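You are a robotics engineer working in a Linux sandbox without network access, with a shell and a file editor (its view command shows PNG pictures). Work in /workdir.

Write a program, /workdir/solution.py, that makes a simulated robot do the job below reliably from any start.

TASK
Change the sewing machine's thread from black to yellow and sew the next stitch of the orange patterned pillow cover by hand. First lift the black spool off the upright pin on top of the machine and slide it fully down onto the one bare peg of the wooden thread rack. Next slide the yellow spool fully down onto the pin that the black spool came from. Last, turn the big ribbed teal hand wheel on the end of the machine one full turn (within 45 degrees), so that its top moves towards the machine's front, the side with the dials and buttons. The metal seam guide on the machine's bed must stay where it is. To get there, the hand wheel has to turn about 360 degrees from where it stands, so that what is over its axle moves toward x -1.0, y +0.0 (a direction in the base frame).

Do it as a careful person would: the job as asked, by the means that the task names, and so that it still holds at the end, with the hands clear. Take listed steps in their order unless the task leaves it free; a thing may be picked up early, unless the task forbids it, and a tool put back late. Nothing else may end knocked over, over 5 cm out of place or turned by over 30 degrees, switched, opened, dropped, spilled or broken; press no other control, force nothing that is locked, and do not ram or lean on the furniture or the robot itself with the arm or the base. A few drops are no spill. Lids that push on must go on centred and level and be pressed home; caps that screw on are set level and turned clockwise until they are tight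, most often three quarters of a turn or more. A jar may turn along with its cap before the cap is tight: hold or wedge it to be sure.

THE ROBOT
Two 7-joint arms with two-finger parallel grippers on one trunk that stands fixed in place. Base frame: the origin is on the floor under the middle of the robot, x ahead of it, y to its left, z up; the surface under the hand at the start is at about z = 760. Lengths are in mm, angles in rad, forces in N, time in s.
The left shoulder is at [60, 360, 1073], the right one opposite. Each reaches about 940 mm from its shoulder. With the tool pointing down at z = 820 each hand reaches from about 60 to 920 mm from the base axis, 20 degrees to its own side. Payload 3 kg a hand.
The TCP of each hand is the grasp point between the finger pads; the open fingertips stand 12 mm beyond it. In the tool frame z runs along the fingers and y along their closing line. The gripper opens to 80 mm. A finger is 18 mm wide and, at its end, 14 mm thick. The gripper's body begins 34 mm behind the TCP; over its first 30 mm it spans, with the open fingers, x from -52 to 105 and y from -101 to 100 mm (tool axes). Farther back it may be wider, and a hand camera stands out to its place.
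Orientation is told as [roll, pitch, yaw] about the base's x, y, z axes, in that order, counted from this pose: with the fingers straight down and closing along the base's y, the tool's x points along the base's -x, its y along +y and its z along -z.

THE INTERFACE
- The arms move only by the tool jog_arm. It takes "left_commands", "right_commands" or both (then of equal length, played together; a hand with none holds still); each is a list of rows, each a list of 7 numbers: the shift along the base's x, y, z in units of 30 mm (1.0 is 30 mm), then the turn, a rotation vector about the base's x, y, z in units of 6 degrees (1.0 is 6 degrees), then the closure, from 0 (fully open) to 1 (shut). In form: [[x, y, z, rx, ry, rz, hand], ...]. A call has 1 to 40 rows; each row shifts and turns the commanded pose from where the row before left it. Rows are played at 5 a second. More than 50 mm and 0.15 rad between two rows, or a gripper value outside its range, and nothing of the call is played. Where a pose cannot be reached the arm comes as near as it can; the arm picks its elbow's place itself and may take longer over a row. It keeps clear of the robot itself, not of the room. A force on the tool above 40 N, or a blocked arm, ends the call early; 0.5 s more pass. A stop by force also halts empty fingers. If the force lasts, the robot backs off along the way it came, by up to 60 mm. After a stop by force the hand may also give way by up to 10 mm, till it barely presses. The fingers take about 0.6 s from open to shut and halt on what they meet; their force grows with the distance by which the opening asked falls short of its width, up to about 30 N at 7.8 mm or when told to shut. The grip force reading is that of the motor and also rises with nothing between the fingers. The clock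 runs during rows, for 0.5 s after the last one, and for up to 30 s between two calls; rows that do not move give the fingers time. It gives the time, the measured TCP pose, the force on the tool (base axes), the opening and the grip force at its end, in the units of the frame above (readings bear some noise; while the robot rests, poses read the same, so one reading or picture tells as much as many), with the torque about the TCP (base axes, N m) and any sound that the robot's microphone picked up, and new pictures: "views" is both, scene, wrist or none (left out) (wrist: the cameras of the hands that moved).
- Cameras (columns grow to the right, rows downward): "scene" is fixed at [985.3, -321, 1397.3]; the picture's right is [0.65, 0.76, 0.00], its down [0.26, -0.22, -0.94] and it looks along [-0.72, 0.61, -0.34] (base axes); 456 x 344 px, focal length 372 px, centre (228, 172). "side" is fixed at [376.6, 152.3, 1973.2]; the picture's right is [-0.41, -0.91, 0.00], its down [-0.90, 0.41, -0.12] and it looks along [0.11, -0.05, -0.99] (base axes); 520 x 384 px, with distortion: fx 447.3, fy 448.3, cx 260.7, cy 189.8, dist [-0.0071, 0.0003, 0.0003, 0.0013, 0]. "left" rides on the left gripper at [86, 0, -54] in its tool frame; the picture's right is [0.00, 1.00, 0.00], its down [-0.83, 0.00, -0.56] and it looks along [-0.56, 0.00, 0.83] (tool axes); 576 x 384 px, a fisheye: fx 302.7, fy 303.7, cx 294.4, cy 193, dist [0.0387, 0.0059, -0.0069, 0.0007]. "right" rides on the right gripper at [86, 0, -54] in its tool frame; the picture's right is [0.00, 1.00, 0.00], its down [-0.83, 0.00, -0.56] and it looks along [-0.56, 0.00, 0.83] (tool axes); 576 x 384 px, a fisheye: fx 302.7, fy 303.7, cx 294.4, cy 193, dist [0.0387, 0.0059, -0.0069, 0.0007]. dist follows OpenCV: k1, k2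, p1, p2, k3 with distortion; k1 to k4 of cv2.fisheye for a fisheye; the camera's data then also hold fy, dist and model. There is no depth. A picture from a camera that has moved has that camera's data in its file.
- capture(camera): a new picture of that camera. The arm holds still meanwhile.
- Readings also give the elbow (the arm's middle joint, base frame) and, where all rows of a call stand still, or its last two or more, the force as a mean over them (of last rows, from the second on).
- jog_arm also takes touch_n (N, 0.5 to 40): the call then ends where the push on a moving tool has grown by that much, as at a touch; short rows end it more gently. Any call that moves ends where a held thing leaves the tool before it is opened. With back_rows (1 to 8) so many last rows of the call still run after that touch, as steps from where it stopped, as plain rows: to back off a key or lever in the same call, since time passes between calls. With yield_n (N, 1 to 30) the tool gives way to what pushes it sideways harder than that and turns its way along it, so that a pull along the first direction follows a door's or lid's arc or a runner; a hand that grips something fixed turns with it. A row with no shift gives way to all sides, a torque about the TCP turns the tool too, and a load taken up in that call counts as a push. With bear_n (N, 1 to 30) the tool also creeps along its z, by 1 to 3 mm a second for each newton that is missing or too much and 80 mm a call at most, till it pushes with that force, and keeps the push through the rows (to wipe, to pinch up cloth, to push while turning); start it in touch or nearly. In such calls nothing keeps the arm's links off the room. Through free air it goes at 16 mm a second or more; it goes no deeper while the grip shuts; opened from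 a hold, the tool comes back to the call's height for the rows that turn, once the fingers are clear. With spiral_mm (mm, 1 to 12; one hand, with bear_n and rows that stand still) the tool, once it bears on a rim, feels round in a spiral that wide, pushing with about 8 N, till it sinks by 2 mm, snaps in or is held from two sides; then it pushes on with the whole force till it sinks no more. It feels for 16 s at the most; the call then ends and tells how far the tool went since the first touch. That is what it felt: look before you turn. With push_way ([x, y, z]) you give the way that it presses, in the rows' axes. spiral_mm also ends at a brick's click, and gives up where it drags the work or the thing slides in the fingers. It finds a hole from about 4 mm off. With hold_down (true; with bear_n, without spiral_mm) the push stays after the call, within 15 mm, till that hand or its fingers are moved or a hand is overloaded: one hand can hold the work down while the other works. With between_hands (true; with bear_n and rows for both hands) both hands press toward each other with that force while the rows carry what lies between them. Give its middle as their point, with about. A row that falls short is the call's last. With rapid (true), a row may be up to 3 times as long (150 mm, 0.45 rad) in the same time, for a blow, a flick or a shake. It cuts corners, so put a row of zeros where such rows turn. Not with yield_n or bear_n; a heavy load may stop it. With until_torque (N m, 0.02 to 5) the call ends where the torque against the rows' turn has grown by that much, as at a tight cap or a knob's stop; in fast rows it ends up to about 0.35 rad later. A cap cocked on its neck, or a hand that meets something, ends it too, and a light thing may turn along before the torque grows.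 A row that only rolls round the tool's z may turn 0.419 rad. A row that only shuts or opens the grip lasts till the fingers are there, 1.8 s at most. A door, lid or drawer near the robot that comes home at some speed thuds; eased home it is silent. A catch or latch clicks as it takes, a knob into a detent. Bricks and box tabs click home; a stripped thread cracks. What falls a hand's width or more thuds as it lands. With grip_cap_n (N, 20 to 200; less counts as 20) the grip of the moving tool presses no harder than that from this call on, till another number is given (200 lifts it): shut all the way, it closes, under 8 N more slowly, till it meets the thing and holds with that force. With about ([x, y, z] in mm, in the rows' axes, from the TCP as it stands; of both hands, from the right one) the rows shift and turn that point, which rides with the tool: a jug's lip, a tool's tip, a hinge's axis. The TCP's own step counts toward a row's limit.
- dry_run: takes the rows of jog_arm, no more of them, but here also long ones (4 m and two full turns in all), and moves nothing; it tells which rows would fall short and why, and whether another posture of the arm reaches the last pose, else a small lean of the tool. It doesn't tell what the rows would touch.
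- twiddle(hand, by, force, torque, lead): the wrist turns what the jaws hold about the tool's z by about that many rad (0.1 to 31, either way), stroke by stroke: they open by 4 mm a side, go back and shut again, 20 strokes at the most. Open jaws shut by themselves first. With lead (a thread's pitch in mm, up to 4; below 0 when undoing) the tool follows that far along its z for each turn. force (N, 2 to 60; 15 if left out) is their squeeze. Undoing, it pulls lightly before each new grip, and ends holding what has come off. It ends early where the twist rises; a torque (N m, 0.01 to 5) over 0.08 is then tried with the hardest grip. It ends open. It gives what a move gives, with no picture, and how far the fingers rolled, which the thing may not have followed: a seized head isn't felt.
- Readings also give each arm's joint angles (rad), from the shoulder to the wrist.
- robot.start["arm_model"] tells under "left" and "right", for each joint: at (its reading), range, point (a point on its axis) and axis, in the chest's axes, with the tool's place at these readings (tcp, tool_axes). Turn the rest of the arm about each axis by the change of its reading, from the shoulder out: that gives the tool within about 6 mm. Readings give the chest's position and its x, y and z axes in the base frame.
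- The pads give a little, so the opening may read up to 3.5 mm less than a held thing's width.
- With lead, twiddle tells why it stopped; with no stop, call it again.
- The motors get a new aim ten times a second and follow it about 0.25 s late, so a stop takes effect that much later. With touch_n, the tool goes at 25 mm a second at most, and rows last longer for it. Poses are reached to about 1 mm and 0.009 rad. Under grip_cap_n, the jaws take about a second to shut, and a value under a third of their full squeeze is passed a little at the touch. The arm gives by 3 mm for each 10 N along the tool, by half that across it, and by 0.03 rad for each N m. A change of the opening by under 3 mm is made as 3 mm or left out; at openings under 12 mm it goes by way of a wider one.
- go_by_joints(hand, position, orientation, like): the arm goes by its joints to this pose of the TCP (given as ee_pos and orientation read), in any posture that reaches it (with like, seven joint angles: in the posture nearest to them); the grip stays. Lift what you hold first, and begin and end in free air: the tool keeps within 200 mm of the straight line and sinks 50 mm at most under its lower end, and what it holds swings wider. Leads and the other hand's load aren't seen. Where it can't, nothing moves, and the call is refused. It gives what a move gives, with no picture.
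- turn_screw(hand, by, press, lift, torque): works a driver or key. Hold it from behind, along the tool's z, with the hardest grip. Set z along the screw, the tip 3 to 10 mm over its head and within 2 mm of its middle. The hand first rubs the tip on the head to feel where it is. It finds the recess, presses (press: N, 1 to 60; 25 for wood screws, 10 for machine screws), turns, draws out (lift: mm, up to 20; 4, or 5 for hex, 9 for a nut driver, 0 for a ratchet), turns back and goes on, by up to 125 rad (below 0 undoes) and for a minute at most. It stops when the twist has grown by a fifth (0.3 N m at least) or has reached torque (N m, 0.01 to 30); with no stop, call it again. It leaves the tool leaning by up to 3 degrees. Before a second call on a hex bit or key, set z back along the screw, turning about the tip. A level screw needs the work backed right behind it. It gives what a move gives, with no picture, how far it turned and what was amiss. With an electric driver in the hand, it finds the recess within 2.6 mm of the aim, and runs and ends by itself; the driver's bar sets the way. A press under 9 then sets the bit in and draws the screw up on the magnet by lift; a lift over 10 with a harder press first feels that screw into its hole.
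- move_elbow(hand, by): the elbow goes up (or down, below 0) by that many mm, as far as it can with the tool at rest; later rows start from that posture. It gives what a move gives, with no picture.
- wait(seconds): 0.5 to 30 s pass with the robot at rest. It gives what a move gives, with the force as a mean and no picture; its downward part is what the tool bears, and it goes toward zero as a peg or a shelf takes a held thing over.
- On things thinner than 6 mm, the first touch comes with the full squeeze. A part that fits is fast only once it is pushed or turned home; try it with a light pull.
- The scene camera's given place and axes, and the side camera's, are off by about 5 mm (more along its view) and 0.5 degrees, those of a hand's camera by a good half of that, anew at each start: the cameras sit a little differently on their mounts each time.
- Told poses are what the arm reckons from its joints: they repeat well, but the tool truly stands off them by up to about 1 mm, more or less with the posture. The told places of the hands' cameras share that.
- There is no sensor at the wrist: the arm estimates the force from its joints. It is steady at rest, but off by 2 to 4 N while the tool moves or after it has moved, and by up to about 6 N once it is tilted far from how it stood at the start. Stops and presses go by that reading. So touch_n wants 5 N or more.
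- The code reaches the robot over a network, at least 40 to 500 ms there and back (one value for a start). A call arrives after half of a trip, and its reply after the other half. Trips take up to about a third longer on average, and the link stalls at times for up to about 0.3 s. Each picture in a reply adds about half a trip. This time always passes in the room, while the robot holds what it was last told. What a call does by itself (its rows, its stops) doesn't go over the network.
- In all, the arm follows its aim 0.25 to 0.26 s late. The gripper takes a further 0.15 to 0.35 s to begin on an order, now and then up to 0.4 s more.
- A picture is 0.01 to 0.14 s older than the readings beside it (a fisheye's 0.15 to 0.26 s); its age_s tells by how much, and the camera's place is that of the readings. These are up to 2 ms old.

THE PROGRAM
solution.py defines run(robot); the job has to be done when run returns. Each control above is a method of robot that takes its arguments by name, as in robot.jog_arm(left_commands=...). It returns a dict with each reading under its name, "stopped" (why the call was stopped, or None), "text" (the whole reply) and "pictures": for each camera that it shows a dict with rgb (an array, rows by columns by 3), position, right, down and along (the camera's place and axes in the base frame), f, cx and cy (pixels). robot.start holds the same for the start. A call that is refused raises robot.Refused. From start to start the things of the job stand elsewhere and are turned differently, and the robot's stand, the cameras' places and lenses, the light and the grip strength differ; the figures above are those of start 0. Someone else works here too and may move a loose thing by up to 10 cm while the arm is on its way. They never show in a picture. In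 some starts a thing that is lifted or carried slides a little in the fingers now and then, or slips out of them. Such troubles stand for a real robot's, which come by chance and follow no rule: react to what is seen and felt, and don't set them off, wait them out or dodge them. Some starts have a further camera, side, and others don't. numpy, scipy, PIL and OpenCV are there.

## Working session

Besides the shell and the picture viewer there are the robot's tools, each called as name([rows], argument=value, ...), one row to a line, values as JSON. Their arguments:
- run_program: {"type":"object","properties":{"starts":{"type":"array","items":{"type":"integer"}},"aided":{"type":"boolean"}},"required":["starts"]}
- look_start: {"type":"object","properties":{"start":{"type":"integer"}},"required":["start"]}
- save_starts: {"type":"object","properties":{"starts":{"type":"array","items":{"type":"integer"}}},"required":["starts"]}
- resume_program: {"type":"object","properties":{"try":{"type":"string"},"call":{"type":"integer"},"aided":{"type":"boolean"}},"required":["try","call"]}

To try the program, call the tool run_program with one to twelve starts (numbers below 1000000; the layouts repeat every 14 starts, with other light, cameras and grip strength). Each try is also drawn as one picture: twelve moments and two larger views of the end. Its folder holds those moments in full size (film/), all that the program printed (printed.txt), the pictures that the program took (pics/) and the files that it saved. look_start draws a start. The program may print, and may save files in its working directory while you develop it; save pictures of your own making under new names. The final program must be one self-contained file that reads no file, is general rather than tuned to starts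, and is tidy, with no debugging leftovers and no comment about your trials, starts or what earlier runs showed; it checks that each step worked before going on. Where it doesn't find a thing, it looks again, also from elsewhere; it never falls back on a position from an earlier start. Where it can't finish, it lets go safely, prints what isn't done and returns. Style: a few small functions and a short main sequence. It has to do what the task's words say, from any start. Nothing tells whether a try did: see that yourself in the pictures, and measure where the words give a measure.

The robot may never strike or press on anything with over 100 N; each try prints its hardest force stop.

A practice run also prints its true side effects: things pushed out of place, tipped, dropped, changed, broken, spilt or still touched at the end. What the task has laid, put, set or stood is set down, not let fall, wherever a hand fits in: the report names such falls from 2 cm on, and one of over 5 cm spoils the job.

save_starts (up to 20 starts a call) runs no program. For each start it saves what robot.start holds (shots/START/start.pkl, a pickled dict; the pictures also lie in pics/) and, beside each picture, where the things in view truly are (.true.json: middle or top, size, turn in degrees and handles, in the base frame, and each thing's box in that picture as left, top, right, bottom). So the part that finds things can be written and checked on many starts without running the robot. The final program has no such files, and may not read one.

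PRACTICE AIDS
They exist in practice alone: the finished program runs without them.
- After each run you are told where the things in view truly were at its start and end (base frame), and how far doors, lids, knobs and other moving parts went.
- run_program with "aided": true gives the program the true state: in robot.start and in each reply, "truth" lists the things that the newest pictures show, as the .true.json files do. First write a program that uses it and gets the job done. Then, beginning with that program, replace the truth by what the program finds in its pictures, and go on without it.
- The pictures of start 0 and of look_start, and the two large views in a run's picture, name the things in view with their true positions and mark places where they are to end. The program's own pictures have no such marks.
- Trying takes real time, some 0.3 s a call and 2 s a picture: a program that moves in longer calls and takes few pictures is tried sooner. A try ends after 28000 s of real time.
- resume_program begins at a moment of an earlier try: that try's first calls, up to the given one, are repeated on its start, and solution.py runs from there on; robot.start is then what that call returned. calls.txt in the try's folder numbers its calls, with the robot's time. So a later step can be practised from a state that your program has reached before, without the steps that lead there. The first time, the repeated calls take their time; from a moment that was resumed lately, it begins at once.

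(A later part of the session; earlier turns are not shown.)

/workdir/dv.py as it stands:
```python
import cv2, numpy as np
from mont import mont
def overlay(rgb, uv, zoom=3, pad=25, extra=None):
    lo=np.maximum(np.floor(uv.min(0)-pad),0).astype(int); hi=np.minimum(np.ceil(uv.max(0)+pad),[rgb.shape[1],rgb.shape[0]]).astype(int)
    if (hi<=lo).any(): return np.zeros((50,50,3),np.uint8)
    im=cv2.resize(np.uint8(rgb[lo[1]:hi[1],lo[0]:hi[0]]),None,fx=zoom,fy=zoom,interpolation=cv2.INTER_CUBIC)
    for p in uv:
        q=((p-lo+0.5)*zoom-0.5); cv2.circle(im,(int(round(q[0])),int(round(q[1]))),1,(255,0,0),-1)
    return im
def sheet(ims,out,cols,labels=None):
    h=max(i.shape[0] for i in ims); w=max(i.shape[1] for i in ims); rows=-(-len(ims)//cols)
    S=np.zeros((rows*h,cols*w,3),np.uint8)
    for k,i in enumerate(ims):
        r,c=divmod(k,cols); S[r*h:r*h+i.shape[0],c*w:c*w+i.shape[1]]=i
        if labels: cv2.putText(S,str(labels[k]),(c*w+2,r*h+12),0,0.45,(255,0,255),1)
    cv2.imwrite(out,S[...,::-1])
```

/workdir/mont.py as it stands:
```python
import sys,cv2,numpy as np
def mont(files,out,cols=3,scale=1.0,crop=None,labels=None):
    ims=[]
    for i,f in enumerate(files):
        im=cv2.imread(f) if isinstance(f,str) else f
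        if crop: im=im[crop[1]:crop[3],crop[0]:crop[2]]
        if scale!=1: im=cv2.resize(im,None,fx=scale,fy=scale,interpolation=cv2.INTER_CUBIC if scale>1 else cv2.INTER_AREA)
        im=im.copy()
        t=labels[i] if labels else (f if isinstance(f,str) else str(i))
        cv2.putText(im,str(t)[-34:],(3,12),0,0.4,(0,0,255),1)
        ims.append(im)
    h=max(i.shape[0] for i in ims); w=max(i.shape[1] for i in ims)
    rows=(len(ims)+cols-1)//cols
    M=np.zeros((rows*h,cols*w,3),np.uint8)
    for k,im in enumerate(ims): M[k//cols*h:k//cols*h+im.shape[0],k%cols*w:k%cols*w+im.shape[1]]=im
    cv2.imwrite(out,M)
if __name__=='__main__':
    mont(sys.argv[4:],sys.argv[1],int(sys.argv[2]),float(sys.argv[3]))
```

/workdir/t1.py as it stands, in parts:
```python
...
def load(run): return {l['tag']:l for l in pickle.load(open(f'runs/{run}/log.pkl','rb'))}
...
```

```bash
cd /workdir && cut -c1-200 runs/007_start0/out.txt
```

```text
r 4.3 [ 300. -600. 1250.    0.    0.    0.] [-0.7 -0.3  0.2] F [ 0.2  1.8 -1.2] w 80.1  
l 7.4 [ 500.  150. 1240.    0.    0.    0.] [-0.5  0.  -0.3] F [-0.2 -1.2  0.1] w 80.1 pic0 
    guesses [(1.0, [619, 317, 1082, 0, 0, 28]), (0.8, [862, 344, 1064, 0, 28, 0]), (0.79, [625, 317, 1064, 14, 24, 0]), (0.7, [859, 512, 784, 28, 0, 0]), (0.67, [658, 206, 770, 28, 0, 0])]
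    heading 1.00 0.29
l 10.9 [ 330.  150. 1240.    0.   10.    0.] [-0.3 -0.3 -0.3] F [ 0.3 -0.8 -1.3] w 80.1 pic1 
    see_rack (array([326.62,  47.87, 830.  ]), np.float64(-0.434356301044205), array([ True,  True,  True,  True,  True,  True,  True,  True,  True,  True]))
l 13.8 [ 500.  150. 1240.    0.    0.    0.] [-0.4  0.  -0.3] F [ 1.  -1.3 -1.5] w 80.1 pic2 
    see_rack None
l 17.6 [ 330. -140. 1240.    0.   10.    0.] [-0.4 -0.3 -0.1] F [-0.6 -1.  -0.2] w 80.1 pic3 
    see_rack (array([328.65,  45.12, 830.  ]), np.float64(-0.2936701322575524), array([ True,  True, False,  True,  True,  True,  True,  True,  True,  True]))
l 21.3 [ 257.8   45.1 1008.4    0.     0.     0. ] [0.3 0.4 0.5] F [ 1.5  0.7 -2.8] w 80.1 pic4 
l 24.4 [311.9  25.2 942.    0.    0.   50. ] [-0.2  0.4  0.2] F [2.2 1.  0.1] w 80.1 pic5 
l 28.0 [354.   45.1 932.6   0.   25.    0. ] [-0.6  0.9  0.1] F [-0.2 -3.6  0.3] w 80.1 pic6 
l 31.9 [313.7  66.4 942.    0.    0.  -55. ] [-1.   0.2  0.6] F [1.7 0.5 0.5] w 80.1 pic7 
l 35.5 [ 329.6   47.6  963.8    0.    15.  -110. ] [-0.6 -0.1  0.8] F [-0.1  2.9 -1.2] w 80.1 pic8 
    mount [ 2.19  2.28 -2.05  0.07 -0.22  0.31] [0.08 0.23 0.35] [9, 9, 9, 9, 9]
    see_rack (array([330.47,  50.37, 829.92]), np.float64(0.07237960028505568), array([ True,  True, False,  True,  True,  True,  True,  True,  True,  True]))
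l 40.6 [ 612.5  316.6 1165.     0.     0.    -0.2] [-2.1 -0.3  0.5] F [ 0.5 -1.6 -0.6] w 80.1  
l 42.4 [ 612.4  281.6 1165.     0.     0.    -0.2] [-1.4 -0.4  0.5] F [ 0.5  1.  -3.4] w 80.1 pic9 
l 44.5 [ 612.6  351.6 1165.     0.     0.    -0.2] [-1.4 -0.8  0.5] F [-0.1  0.5 -1.8] w 80.1 pic10 
l 46.4 [ 612.5  316.6 1165.     0.     0.    -0.2] [-1.4 -0.4  0.5] F [-0.9  0.8  0.7] w 80.1 pic11 
    guesses [(0.97, [622, 323, 1082, 0, 0, 28]), (0.75, [616, 323, 1064, 28, 0, 0])]
    fit_spool [ 622.16  322.57 1082.5    -0.17    0.09   28.  ] 0.94 0.96 fit#0
    heading 0.50 0.29
l 48.7 [ 612.5  316.6 1165.     0.     0.    -0.2] [-1.3 -0.4  0.6] F [-0.9  0.7  0.7] w 43.9  
l 49.8 [ 622.2  322.6 1152.5    0.     0.     0.5] [-1.6 -0.7  0.9] F [ 0.6  0.9 -0.3] w 43.9  
l 51.2 [ 622.2  322.6 1117.5    0.     0.     0.5] [-1.6 -0.8  0.1] F [ 0.3  0.8 -0.5] w 43.9  
l 52.8 [ 623.7  323.3 1092.5    0.     0.     0.5] [-2.  -0.6  0.2] F [ 0.1  1.  -0.5] w 43.9  
l 54.3 [ 623.7  323.3 1092.5    0.     0.     0.5] [-2.  -0.7  0.4] F [ 0.   1.  -0.4] w 43.9 pic12 
    fit_spool [ 622.44  322.78 1082.01    0.09    0.1    28.  ] 0.94 1.00 fit#1
l 56.0 [ 623.7  323.3 1092.5    0.     0.     0.5] [-2.  -0.6  0.3] F [ 0.1  0.9 -0.4] w 21.3  
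l 57.2 [ 623.7  323.3 1098.5    0.     0.     0.5] [-1.6 -0.8  0.8] F [-0.4  0.2 -0.2] w 21.3  
l 58.8 [ 623.7  323.3 1162.5    0.     0.     0.5] [ -2.   -0.5 -16.6] F [-1.6  1.6 -1.2] w 0.0 pic13 stopped in row 6 (left hand): the held thing left the tool; the comman
    TROUBLE the spool is not in the fingers
l 60.1 [ 621.7  322.8 1145.9    0.     0.     0.5] [-0.1 -0.1 -0.1] F [-1.5  1.6 -1.2] w 43.4  
l 62.1 [ 621.7  322.8 1205.9    0.     0.     0.5] [-0.7 -0.3 -0.1] F [ 0.4  0.3 -1.4] w 43.4  
l 64.6 [ 500.  440. 1240.    0.    0.    0.] [ 0.  -0.2 -0.4] F [0.2 0.5 0. ] w 43.4 pic14 
    guesses [(1.0, [622, 322, 1064, -24, 14, 0]), (1.0, [622, 322, 1082, 0, 0, 28]), (0.65, [940, 139, 770, 14, 24, 0]), (0.65, [940, 139, 770, 14, 24, 0]), (0.57, [559, 436, 850, -20, 20, 0])]
l 67.7 [ 615.9  321.6 1147.3    0.     0.     0.5] [ 0.2 -0.5 -1. ] F [-1.7 -0.4 -0.6] w 43.4  
l 69.5 [ 616.2  286.6 1147.3    0.     0.     0.5] [-0.1 -0.1 -0.4] F [-0.3  0.5 -1.7] w 43.4 pic15 
l 71.5 [ 615.6  356.6 1147.3    0.     0.     0.5] [-0.   0.2 -0.1] F [ 0.4 -1.3 -2.4] w 43.4 pic16 
l 73.4 [ 615.9  321.6 1147.3    0.     0.     0.5] [-0.  -0.4 -0.2] F [ 0.2  1.  -0.2] w 43.4 pic17 
    guesses [(1.0, [622, 322, 1082, 0, 0, 28]), (0.75, [616, 322, 1064, 28, 0, 0])]
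    fit_spool [ 622.23  322.83 1081.93   -0.1     0.07   28.  ] 0.95 0.96 fit#2
    heading -0.25 0.29
l 75.1 [ 615.9  321.6 1147.3    0.     0.     0.5] [-0.  -0.4 -0.2] F [ 0.2  1.  -0.2] w 43.4  
l 76.2 [ 622.2  322.8 1151.9    0.     0.     0.1] [-0.3  0.5 -0.6] F [ 0.8  0.1 -0.9] w 43.4  
l 77.7 [ 622.2  322.8 1116.9    0.     0.     0.1] [-0.2  0.2 -0.7] F [ 0.7 -1.1 -0.1] w 43.4  
l 79.3 [ 622.5  322.7 1091.9    0.     0.     0.1] [-0.1 -0.1 -0.2] F [-0.6  0.7 -2.6] w 43.4  
l 80.7 [ 622.5  322.7 1091.9    0.     0.     0.1] [ 0.  -0.1 -0.2] F [-0.4  0.7 -2.6] w 43.4 pic18 
    fit_spool [ 622.33  322.96 1081.94    0.1     0.08   28.  ] 0.98 0.97 fit#3
l 82.9 [ 622.5  322.7 1091.9    0.     0.     0.1] [ 0.  -0.1 -0.2] F [-0.6  0.7 -2.6] w 21.3  
l 84.2 [ 622.5  322.7 1097.9    0.     0.     0.1] [-0.4  0.  -0.2] F [ 0.8  0.9 -0.6] w 21.3  
l 87.0 [ 622.5  322.7 1161.9    0.     0.     0.1] [ 0.  -0.2 -0.4] F [ 0.1  0.3 -2. ] w 21.3 pic19 
    fit_spool [ 622.35  323.01 1151.91    0.1    -0.05   28.  ] 0.99 0.51 fit#4
    HOLD [  0.15   0.5    9.59  -0.1    0.01 -28.  ] 0.99
l 91.7 [304.5  50.3 941.9   0.    0.    0.1] [-0.3  0.5 -0. ] F [ 1.5  1.2 -2. ] w 21.3 pic20 
    see_rack (array([330.67,  50.44, 829.92]), np.float64(0.0477940118944814), array([ True,  True, False,  True,  True,  True,  True, False,  True,  True]))
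    fit_spool [304.03  51.21 932.16   0.13  -0.04  28.  ] 0.98 0.58 fit#5
    HOLD [  0.16   0.39   9.74  -0.13   0.01 -28.  ] 0.98
l 93.8 [306.8  50.  885.7   0.   -0.3   0. ] [-0.5  0.1 -0.1] F [ 2.4  0.2 -0.3] w 21.3 pic21 
    fit_spool [306.35  50.09 876.18  -0.24   0.06  28.  ] 0.97 0.56 fit#6
    HOLD [ -0.02   0.01   9.42   0.15   0.01 -28.  ] 0.97
l 95.0 [306.7  50.4 885.3   0.    0.3   0. ] [ 0.3 -0.   0.4] F [ 0.7  0.9 -1.8] w 21.3  
l 96.6 [306.7  15.4 885.3   0.    0.3   0. ] [-0.3 -0.3  0.2] F [-1.3  1.2 -0.5] w 21.3 pic22 
l 98.5 [306.7  85.4 885.3   0.    0.3   0. ] [ 0.   0.1 -0.2] F [-0.1 -0.5 -1.7] w 21.3 pic23 
l 100.2 [306.7  50.4 885.3   0.    0.3   0. ] [-0.2  0.2 -0.2] F [-0.4 -1.4 -2.5] w 21.3 pic24 
    post [-0.4   0.08  2.23] 1.00 fit#7
l 102.3 [306.3  50.5 865.3   0.    0.3   0. ] [-0.2 -0.5 -0.1] F [-0.2 -0.3 -0.3] w 21.3 pic25 
    fit_spool [306.09  50.59 855.97  -0.11   0.01  28.  ] 0.96 0.57 fit#8
    HOLD [ -0.02   0.59   9.23   0.2    0.01 -28.  ] 0.96
l 103.8 [306.3  49.9 863.1   0.    0.4   0. ] [-0.   0.2 -0. ] F [-2.1  1.9 -0.6] w 21.3  
l 105.0 [306.2  49.8 861.2   0.    0.4   0. ] [-0.   0.5 -0.1] F [0.6 1.  1.1] w 21.3  
l 106.2 [306.2  49.6 859.2   0.    0.4   0. ] [-0.   0.4 -0.1] F [ 0.7  1.2 -0.5] w 21.3  
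l 107.4 [306.2  49.5 857.2   0.    0.4   0. ] [-0.2  0.3 -0.6] F [-0.1  0.8 -1.1] w 21.3  
l 108.6 [306.3  49.6 855.6   0.    0.4   0. ] [-0.4  0.2 -0.1] F [-0.7 -0.5 -0.5] w 21.3  
    ENTRY (0, 0) [-0.27 -0.12  2.35]
l 110.4 [306.3  49.6 849.6   0.    0.4   0. ] [-0.5  0.1 -0.5] F [1.5 1.2 0.9] w 21.3  
    lag -0.40
l 112.0 [306.3  49.6 845.6   0.    0.4   0. ] [-0.5  0.3  0.1] F [ 0.6 -1.2 -0.9] w 21.3  
    lag 0.20
l 113.5 [306.3  49.6 845.6   0.    0.4   0. ] [-0.5  0.3  0.2] F [ 0.6 -1.2 -0.8] w 21.3 pic26 
    fit_spool [305.85  50.25 835.93  -0.11   0.    28.  ] 0.94 0.64 fit#9
    HOLD [ -0.08   0.35   9.87   0.2    0.   -28.  ] 0.94
l 116.2 [306.3  49.6 810.    0.    0.4   0. ] [0.5 0.3 1.6] F [-1.5  2.   2.9] w 21.3  
l 117.7 [306.3  49.6 810.    0.    0.4   0. ] [0.5 0.2 1.5] F [-1.2  1.8  2.5] w 21.3 pic27 
    fit_spool [306.43  50.03 802.41  -0.27   0.04  28.  ] 0.93 0.68 fit#10
    HOLD [  0.34   0.23   9.09   0.35   0.04 -28.  ] 0.93
    SEAT [ 0.43 -0.51  0.49]
l 119.4 [306.3  49.6 810.    0.    0.4   0. ] [0.8 0.1 1.7] F [-0.3  2.4  3.3] w 40.0  
l 121.3 [306.3  49.6 870.    0.    0.4   0. ] [-0.3 -0.1  0.7] F [ 0.7  0.5 -1.4] w 44.5  
l 122.7 [299.9  50.5 884.9   0.    0.    0.1] [-1.  -0.1  0. ] F [-0.8  0.6 -1.6] w 44.5  
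l 124.3 [300.   15.5 884.9   0.    0.    0.1] [-0.4  0.5  0.3] F [-0.8  0.  -1.6] w 44.5 pic28 
l 126.2 [299.8  85.5 884.9   0.    0.    0.1] [0.  0.1 0.4] F [-0.2 -1.4 -0.9] w 44.5 pic29 
l 127.9 [299.9  50.5 884.9   0.    0.    0.1] [0.1 0.1 0.1] F [0.5 2.3 0.3] w 44.5 pic30 
    guesses [(1.0, [312, 47, 788, 0, 0, 28]), (1.0, [306, 47, 802, 0, 0, 28]), (0.75, [306, 47, 770, 28, 0, 0]), (0.63, [297, 47, 784, 28, 0, 0]), (0.41, [303, -4, 802, 0, 0, 28])]
    fit_spool [305.2   47.29 802.06  -0.15   0.08  28.  ] 0.96 1.00 fit#11
l 133.0 [ 330.  440. 1240.    0.   10.    0.] [ 0.  -0.5  0.1] F [ 1.6 -0.3 -1.6] w 44.5 pic31 
    guesses [(0.74, [436, 178, 788, 0, 0, 28]), (0.5, [436, 178, 770, -14, 24, 0])]
l 137.2 [429.7 178.  870.9   0.    0.    0.1] [-0.7 -0.2 -0.6] F [ 0.2 -0.5 -0.6] w 44.5  
l 138.8 [429.8 143.  870.9   0.    0.    0.1] [ 0.1 -0.2 -0.1] F [ 1.2  0.2 -0.9] w 44.5 pic32 
l 140.7 [429.7 213.  870.9   0.    0.    0.1] [-0.3  0.1 -0.3] F [-1.   0.2 -0.9] w 44.5 pic33 
l 142.4 [429.7 178.  870.9   0.    0.    0.1] [-0.6 -0.4 -0.1] F [ 1.1 -1.3 -1.4] w 44.5 pic34 
    guesses [(1.0, [439, 178, 788, 0, 0, 28]), (0.75, [433, 178, 770, 28, 0, 0])]
    fit_spool [438.39 177.49 788.44  -0.04   0.1   28.  ] 0.95 1.00 fit#12
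l 144.2 [429.7 178.  870.9   0.    0.    0.1] [-0.6 -0.4 -0.1] F [ 1.1 -1.4 -1.3] w 44.5  
l 145.5 [438.4 177.5 858.4   0.    0.   15.1] [ 0.   0.1 -0.4] F [-0.8 -1.2 -1.1] w 44.5  
l 146.9 [438.4 177.5 823.4   0.    0.   15.1] [-0.1 -0.5 -0.2] F [-1.4 -1.  -1. ] w 44.5  
l 148.5 [438.5 178.  798.4   0.    0.   15.1] [ 0.  -0.5 -0.2] F [ 1.1 -0.5 -1.3] w 44.5  
l 149.9 [438.5 178.  798.4   0.    0.   15.1] [ 0.  -0.4 -0.1] F [ 1.2 -0.5 -1.4] w 44.5 pic35 
    fit_spool [438.43 177.89 788.33   0.06   0.05  28.  ] 0.93 1.00 fit#13
l 151.7 [438.5 178.  798.4   0.    0.   15.1] [ 0.  -0.4 -0.1] F [ 1.1 -0.6 -1.4] w 20.3  
l 152.9 [438.5 178.  804.4   0.    0.   15.1] [ 0.2 -0.4 -0.4] F [ 0.6  0.6 -2.3] w 20.3  
l 154.7 [438.5 178.  824.4   0.    0.   15.1] [-0.5  0.1 -0.1] F [-0.6  3.4 -2.6] w 20.3 pic36 
    fit_spool [437.12 178.01 814.53  -0.02   0.02  28.  ] 0.81 1.00 fit#14
    HOLD [  0.86   0.16   9.77   0.07  -0.04 -28.  ] 0.81
l 159.8 [ 623.1  322.7 1171.7   -0.1    0.1    0.1] [-0.5  0.2  0.6] F [-0.2  0.6 -2.3] w 20.3 pic37 
    fit_spool [ 622.58  322.89 1162.02    0.3     0.18   28.  ] 0.85 1.00 fit#15
    HOLD [ -0.03   0.04  10.28  -0.18   0.04 -28.  ] 0.85
l 161.1 [ 622.1  322.8 1172.2    0.1   -0.4    0.1] [0.4 0.  0.2] F [ 0.6  1.4 -0.3] w 20.3  
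l 162.9 [ 622.2  287.8 1172.2    0.1   -0.4    0.1] [-0.7  0.2  0.4] F [ 0.1  1.2 -0.1] w 20.3 pic38 
l 164.9 [ 622.1  357.8 1172.3    0.1   -0.4    0.1] [-0.2 -0.2 -0.5] F [ 0.1 -0.3  0.4] w 20.3 pic39 
l 166.8 [ 622.1  322.8 1172.2    0.1   -0.4    0.1] [-0.6  0.   0.5] F [-1.1  1.2 -0.1] w 20.3 pic40 
    post [-0.03 -0.15  2.3 ] 1.00 fit#16
l 169.0 [ 622.1  322.6 1152.2    0.1   -0.4    0.1] [-0.5  0.1  0.3] F [ 0.2  0.  -1.2] w 20.3 pic41 
    fit_spool [ 621.33  323.06 1142.63    0.09    0.01   28.  ] 0.85 1.00 fit#17
    HOLD [  0.29   0.34   9.87  -0.18   0.06 -28.  ] 0.85
l 170.4 [ 622.4  322.3 1149.8    0.1   -0.4    0.1] [-0.  -0.3  0.1] F [ 1.8  1.7 -1.3] w 20.3  
l 171.6 [ 622.5  322.5 1147.7    0.1   -0.4    0.1] [-0.  -0.6  0.4] F [ 0.1  1.6 -1.1] w 20.3  
l 172.8 [ 622.6  322.8 1145.5    0.1   -0.4    0.1] [-0.1  0.1  0.4] F [0.  0.6 0.7] w 20.3  
l 174.0 [ 622.6  322.4 1143.5    0.1   -0.4    0.1] [-0.9 -0.3  0.2] F [-0.4  1.4 -0.7] w 20.3  
l 175.2 [ 623.1  322.6 1141.5    0.1   -0.4    0.1] [-0.6  0.3 -0.1] F [-0.3 -1.2 -0.4] w 20.3  
    ENTRY (0, 0) [-0.06  0.58  1.61]
l 177.1 [ 623.1  322.6 1135.5    0.1   -0.4    0.1] [-0.7  0.3 -0. ] F [ 0.4 -0.4 -1. ] w 20.3  
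    lag 0.10
l 178.7 [ 623.1  322.6 1131.5    0.1   -0.4    0.1] [-0.6  0.2 -0. ] F [-0.1  0.1  0.9] w 20.3  
    lag 0.10
l 180.1 [ 623.1  322.6 1131.5    0.1   -0.4    0.1] [-0.6  0.2  0.1] F [0.1 0.  0.9] w 20.3 pic42 
    fit_spool [ 622.18  323.07 1121.3     0.05    0.01   28.  ] 0.85 1.00 fit#18
    HOLD [  0.35   0.25  10.3   -0.14   0.07 -28.  ] 0.85
l 183.3 [ 623.1  322.6 1090.7    0.1   -0.4    0.1] [-0.4  0.1  1.4] F [-1.   1.7  3.5] w 20.0  
l 184.7 [ 623.1  322.6 1090.7    0.1   -0.4    0.1] [-0.4  0.1  1.4] F [-1.   1.7  3.4] w 20.0 pic43 
    fit_spool [ 622.2   323.04 1082.4     0.09    0.07   28.  ] 0.85 1.00 fit#19
    HOLD [  0.53   0.32   9.7   -0.17   0.13 -28.  ] 0.85
    SEAT [-0.09  0.29  0.47]
l 186.3 [ 623.1  322.6 1090.7    0.1   -0.4    0.1] [-0.6  0.3  0.7] F [-1.6  1.8  0.3] w 44.2  
l 188.1 [ 623.1  322.6 1150.7    0.1   -0.4    0.1] [-0.9  0.3  0.6] F [-1.1  1.7 -2.7] w 44.2  
l 189.7 [ 615.8  322.7 1164.9    0.     0.     0.1] [-0.5 -0.5  0.6] F [ 0.9  0.  -1.6] w 44.2  
l 191.3 [ 615.9  287.7 1164.9    0.     0.     0.1] [-0.7 -0.1  0. ] F [-0.8 -0.1 -1. ] w 44.2 pic44 
l 193.2 [ 615.7  357.7 1164.9    0.     0.     0.1] [-0.   0.   0.7] F [0.3 0.8 1.1] w 44.2 pic45 
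l 194.8 [ 615.8  322.7 1164.9    0.     0.     0.1] [-0.5  0.4  0.5] F [ 1.  -0.3  0. ] w 44.2 pic46 
    guesses [(1.0, [622, 323, 1082, 0, 0, 28]), (0.75, [616, 323, 1064, 28, 0, 0])]
    fit_spool [ 622.55  323.   1081.57    0.14    0.07   28.  ] 0.94 1.00 fit#20
    heading 0.50 0.29
l 198.9 [ 300.  600. 1250.    0.    0.    0.] [-0.9 -0.3 -0.1] F [ 0.6  1.2 -0.2] w 44.2  
r 204.8 [ 330.  150. 1240.    0.   10.    0.] [ 0.8  0.3 -1.1] F [-0.2 -0.3 -1.6] w 80.1 pic47 
    see_rack (array([323.97,  43.38, 829.92]), np.float64(0.05670268922115425), array([ True,  True,  True,  True,  True,  True,  True,  True,  True,  True]))
r 208.4 [ 253.2   43.4 1008.3    0.     0.     0. ] [ 0.3  0.  -1. ] F [ 0.9 -0.4 -0.7] w 80.1 pic48 
r 210.8 [301.4  56.4 941.9   0.    0.  -30. ] [ 0.5 -0.1 -1.6] F [-0.5 -1.5 -0.2] w 80.1 pic49 
r 214.1 [349.3  43.4 932.5   0.   25.    0. ] [ 1.   0.6 -1.1] F [ 1.8 -0.9 -1.6] w 80.1 pic50 
r 217.9 [309.1  22.1 941.9   0.    0.   55. ] [ 0.7  0.5 -0.8] F [ 2.   0.3 -1.5] w 80.1 pic51 
r 221.6 [324.9  40.9 963.8   0.   15.  110. ] [ 0.6  1.1 -0.5] F [-0.3 -1.  -0.9] w 80.1 pic52 
    mount [ 1.03  0.06  1.02  0.47 -0.26 -0.5 ] [0.06 0.24 0.45] [10, 10, 10, 10, 10]
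    see_rack (array([327.38,  47.5 , 830.19]), np.float64(-0.4834347343565722), array([ True,  True,  True,  True,  True,  True,  True,  True,  True,  True]))
r 223.2 [324.9  40.9 963.8   0.   15.  110. ] [ 0.6  1.1 -0.5] F [-0.4 -1.  -0.9] w 80.1  
r 230.0 [ 609.   101.  1005.6   90.     0.     0.1] [ 0.8  1.7 -2.2] F [ 2.4  0.1 -3. ] w 80.1  
r 233.8 [ 609.   101.  1005.6   90.   -90.     0.1] [ 0.7  1.9 -2.3] F [ 3.8  1.  -3.3] w 80.1 pic53 
r 237.7 [ 609.   101.  1005.6   90.     0.     0.1] [ 0.7  1.8 -2. ] F [ 2.7 -0.5 -2.3] w 80.1 pic54 
r 241.6 [ 609.   101.  1005.6   90.    90.     0.1] [ 0.5  2.  -2. ] F [ 2.9  1.7 -2.1] w 80.1 pic55 
    wheel [ 607.65  189.46 1006.2    35.39] [-1.16 -1.51  0.63] 0.65 fit#21
    mark 357.00 97.16
r 243.0 [ 607.7  154.5 1006.2   90.    90.     0.1] [ 0.7  1.8 -2.5] F [ 1.8 -0.2 -2.4] w 80.1  
r 245.0 [ 607.7  186.5 1006.2   90.    90.     0.1] [ 0.7  1.6 -1.7] F [ 4.3  0.  -1.8] w 80.1  
r 246.6 [ 607.7  186.5 1006.2   90.    90.     0.1] [ 0.5  1.5 -1.8] F [ 4.8 -0.5 -1.9] w 69.9  
r 252.4 [ 607.7  186.5 1006.2   90.   -95.     0.1] [0.2 1.7 2.5] F [ 3.  -1.6  5.7] w 69.9  
r 254.4 [ 607.7  186.5 1006.2   90.   -95.     0.1] [0.2 1.7 2.5] F [ 3.8  0.7 -4.6] w 79.8  
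r 256.1 [ 607.7  154.5 1006.2   90.   -95.     0.1] [ 0.5  1.4 -2.3] F [ 5.3  1.4 -1.7] w 79.8  
r 262.5 [ 607.8   99.5 1006.2   90.    90.     0.1] [-0.   1.4 -1.7] F [ 3.8  1.7 -1.5] w 79.8 pic56 
    mark 187.00 82.51
    turned 190.00
r 264.0 [ 607.7  154.5 1006.2   90.    90.     0.1] [ 0.3  1.9 -2.4] F [ 4.  -0.6 -1.1] w 79.8  
r 266.0 [ 607.7  186.5 1006.2   90.    90.     0.1] [ 0.5  1.2 -2.3] F [ 3.3 -0.5 -2.9] w 79.8  
r 268.1 [ 607.7  186.5 1006.2   90.    90.     0.1] [ 0.6  1.1 -2.3] F [ 2.3  0.  -2.9] w 69.7  
r 273.5 [ 607.7  186.5 1006.2   90.   -80.     0.1] [0.6 1.4 2.8] F [ 2.  -3.6  5.2] w 69.4  
r 275.4 [ 607.7  186.5 1006.2   90.   -80.     0.1] [0.7 1.4 2.8] F [ 1.5 -0.7 -4.2] w 79.6  
r 277.0 [ 607.7  154.5 1006.2   90.   -80.     0.1] [ 0.7  1.7 -2.2] F [ 3.3  1.1 -1.1] w 79.6  
r 283.0 [ 607.8   99.5 1006.2   90.    90.     0.1] [ 0.2  1.2 -1.8] F [ 2.1  1.5 -2. ] w 79.6 pic57 
    mark 357.00 96.40
    turned 360.00
l 283.9 [ 300.  600. 1250.    0.    0.    0.] [-0.8 -0.5 -0.2] F [ 0.7  1.  -0.4] w 44.2  
r 289.9 [ 300. -600. 1250.    0.    0.    0.] [ 0.9  0.6 -0.5] F [-1.   0.5 -1.7] w 79.6  
    real 2210.19 cpu 11.13
```

View /workdir/runs/007_start0/film.png

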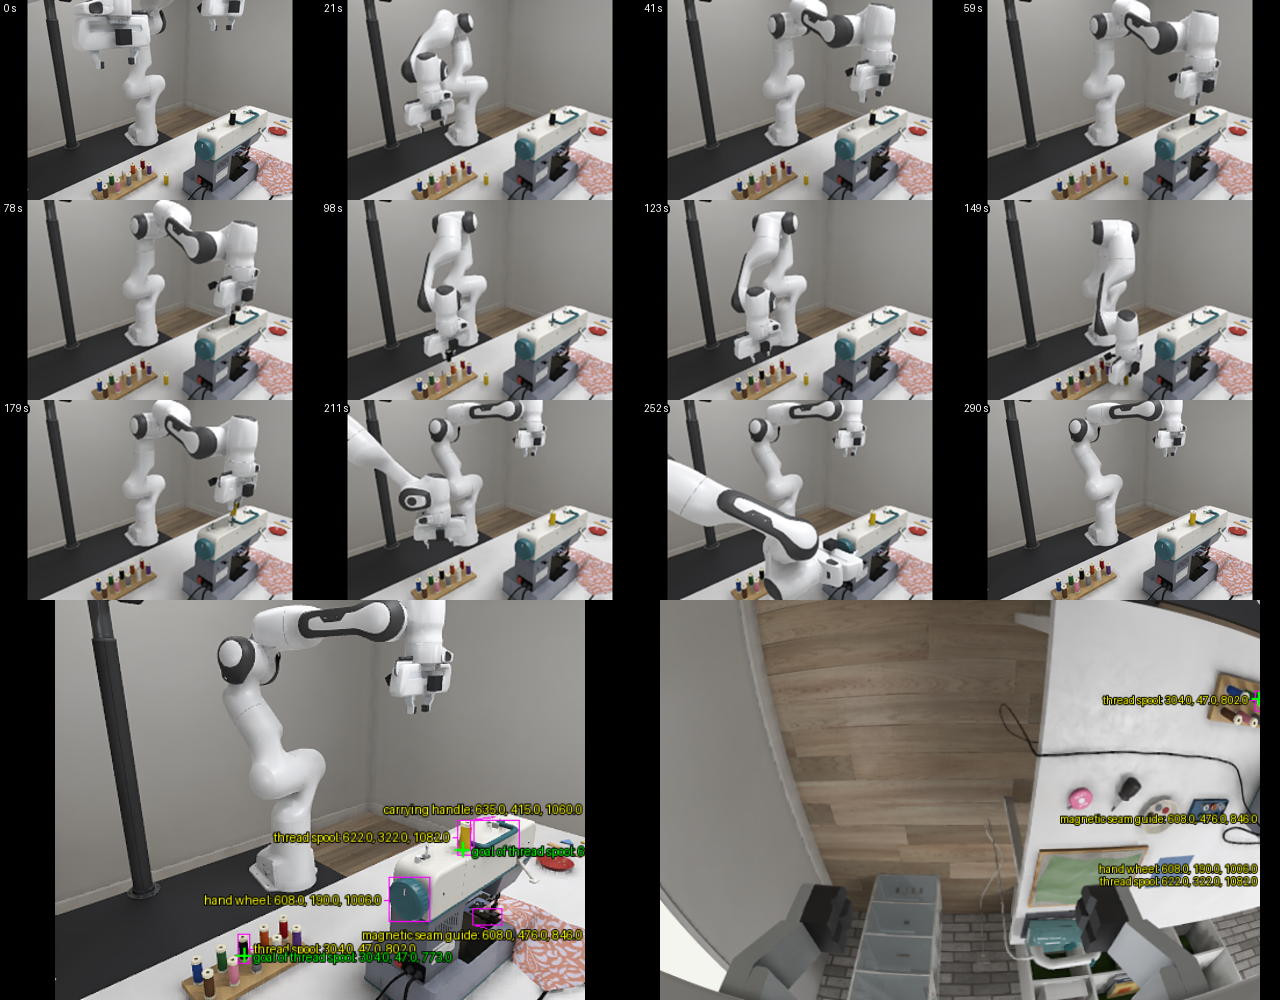

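```bash
cd /workdir; nproc; ls -la --time-style=full-iso runs/006_start*/printed.txt runs/005_start0/printed.txt runs/007_start0/ | cut -c24-; ls -la --time-style=full-iso runs/006_start1/pics | sed -n '4,6p;$p' | cut -c24-; ls -la --time-style=full-iso runs/007_start0/pics | sed -n '4,6p;$p'| cut -c24-; head -5 runs/007_start0/calls.txt; cp main.py main_v1.py
cat > sl.py <<'EOF'
import sys,pickle,glob
from dv import *
run=glob.glob('runs/'+sys.argv[1]+'*')[0] if not sys.argv[1].startswith('runs') else sys.argv[1]
L=pickle.load(open(run+'/log.pkl','rb')); F=pickle.load(open(run+'/fits.pkl','rb'))
cols=int(sys.argv[2]); ims=[];lab=[]
for a in sys.argv[3:]:
    if a[0]=='f':
        for n,uv in F[int(a[1:])][1]:
            ims.append(overlay(L[n]['pic']['rgb'],uv,3,25)); lab.append(f'{a} pic{n}')
    else: ims.append(L[int(a)]['pic']['rgb']); lab.append('pic'+a)
sheet(ims,'view/a.png',cols,lab)
EOF
python sl.py 007 3 1 13 20 27 30 43
```

```text
2
t 2456 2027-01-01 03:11:18.539469852 +0000 runs/005_start0/printed.txt
t    0 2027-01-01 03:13:36.805716515 +0000 runs/006_start1/printed.txt
t    0 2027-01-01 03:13:36.951719782 +0000 runs/006_start2/printed.txt
t    0 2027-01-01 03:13:36.657433814 +0000 runs/006_start4/printed.txt
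t    0 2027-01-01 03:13:36.242574266 +0000 runs/006_start7/printed.txt



nt     4096 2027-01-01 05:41:41.558533791 +0000 .
nt     4096 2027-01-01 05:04:02.166425778 +0000 ..
nt     2928 1970-01-01 00:00:00.000000000 +0000 calls.txt
nt     4096 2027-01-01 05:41:41.542533790 +0000 film
nt  1251769 1970-01-01 00:00:00.000000000 +0000 film.png
nt    43995 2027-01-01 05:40:52.879758522 +0000 fits.pkl
nt 38527613 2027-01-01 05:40:52.878531464 +0000 log.pkl
nt    16693 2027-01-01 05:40:52.879758522 +0000 out.txt
nt     4096 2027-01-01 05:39:22.188284771 +0000 pics
nt       53 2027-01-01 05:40:52.863942278 +0000 printed.txt
nt    49147 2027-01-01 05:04:02.169752262 +0000 solution.py
t    268 1970-01-01 00:00:00.000000000 +0000 000_left.json
t 318231 1970-01-01 00:00:00.000000000 +0000 000_left.png
t    270 1970-01-01 00:00:00.000000000 +0000 000_right.json
t 348164 1970-01-01 00:00:00.000000000 +0000 079_right.png
t    269 1970-01-01 00:00:00.000000000 +0000 000_left.json
t 255708 1970-01-01 00:00:00.000000000 +0000 000_left.png
t    270 1970-01-01 00:00:00.000000000 +0000 000_right.json
t 299570 1970-01-01 00:00:00.000000000 +0000 184_right.png
1 0.1 s dry_run
2 4.3 s jog_arm
3 4.4 s dry_run
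4 7.4 s jog_arm
5 8.5 s dry_run
```

View /workdir/view/a.png

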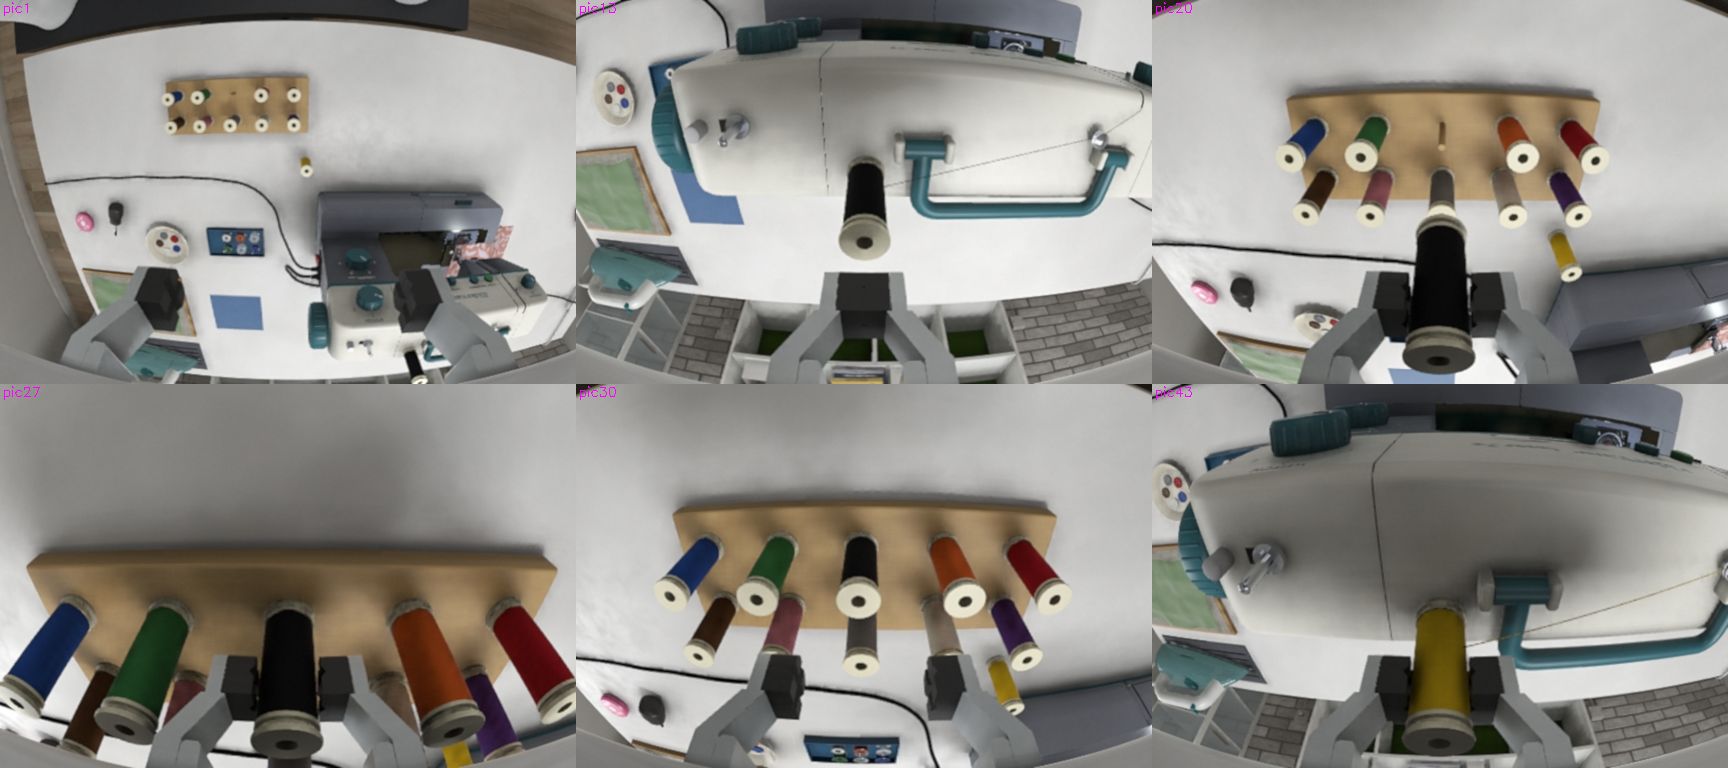

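```bash
cd /workdir && for r in runs/00[2-7]*; do echo $r $(stat -c %y $r/solution.py | cut -c12-19) $(stat -c %y $r/log.pkl 2>/dev/null| cut -c12-19) $(tail -1 $r/calls.txt) $(ls $r/pics | wc -l); done; ls -la --time-style=full-iso runs/007_start0/pics | awk '{print $7,$9}' | grep png | cut -c1-8,19- | tr '\n' ' ' | cut -c1-1500
```

```text
runs/002_start0 02:48:24 02:50:38 23 23.4 s capture 30
runs/003_start0 02:54:12 03:06:56 42 85.3 s capture 32
runs/004_start0 03:10:13 03:10:18 5 5.5 s capture 10
runs/005_start0 03:10:50 03:11:18 34 38.9 s jog_arm 20
runs/006_start1 03:13:36 03:28:52 58 140.1 s jog_arm 82
runs/006_start2 03:13:36 03:34:20 72 183.6 s jog_arm 94
runs/006_start4 03:13:36 03:25:28 44 122.3 s jog_arm 70
runs/006_start7 03:13:35 03:34:18 72 182.4 s jog_arm 94
runs/007_start0 05:04:02 05:40:52 155 289.9 s jog_arm 124
00:00:00 000_left.png 00:00:00 000_right.png 00:00:00 000_scene.png 00:00:00 000_side.png 00:00:00 004_left.png 00:00:00 007_left.png 00:00:00 009_left.png 00:00:00 012_left.png 00:00:00 014_left.png 00:00:00 017_left.png 00:00:00 019_left.png 00:00:00 022_left.png 00:00:00 024_left.png 00:00:00 029_left.png 00:00:00 030_left.png 00:00:00 031_left.png 00:00:00 039_left.png 00:00:00 042_left.png 00:00:00 047_left.png 00:00:00 051_left.png 00:00:00 052_left.png 00:00:00 054_left.png 00:00:00 061_left.png 00:00:00 065_left.png 00:00:00 067_left.png 00:00:00 070_left.png 00:00:00 072_left.png 00:00:00 073_left.png 00:00:00 075_left.png 00:00:00 076_left.png 00:00:00 086_left.png 00:00:00 089_left.png 00:00:00 095_left.png 00:00:00 096_left.png 00:00:00 097_left.png 00:00:00 099_left.png 00:00:00 103_left.png 00:00:00 104_left.png 00:00:00 106_left.png 00:00:00 113_left.png 00:00:00 116_left.png 00:00:00 118_left.png 00:00:00 121_left.png 00:00:00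 122_left.png 00:00:00 123_left.png 00:00:00 124_left.png 00:00:00 134_left.png 00:00:00 136_left.png 00:00:00 142_left.png 00:00:00 143_left.png 00:00:00 144_left.png 00:00:00 149_right.png 00:00:00 151_right.png 00:00:00 153_right.png 00:00:00 156_right.png 00:00:00 158_right.png 00:00:00 160_right.png 00:00:00 165_right.png 00:00:00 166_right.png 00:00:00 168_right.png 00:00:00 176_right.png 00:00:00 184_right.png 
```

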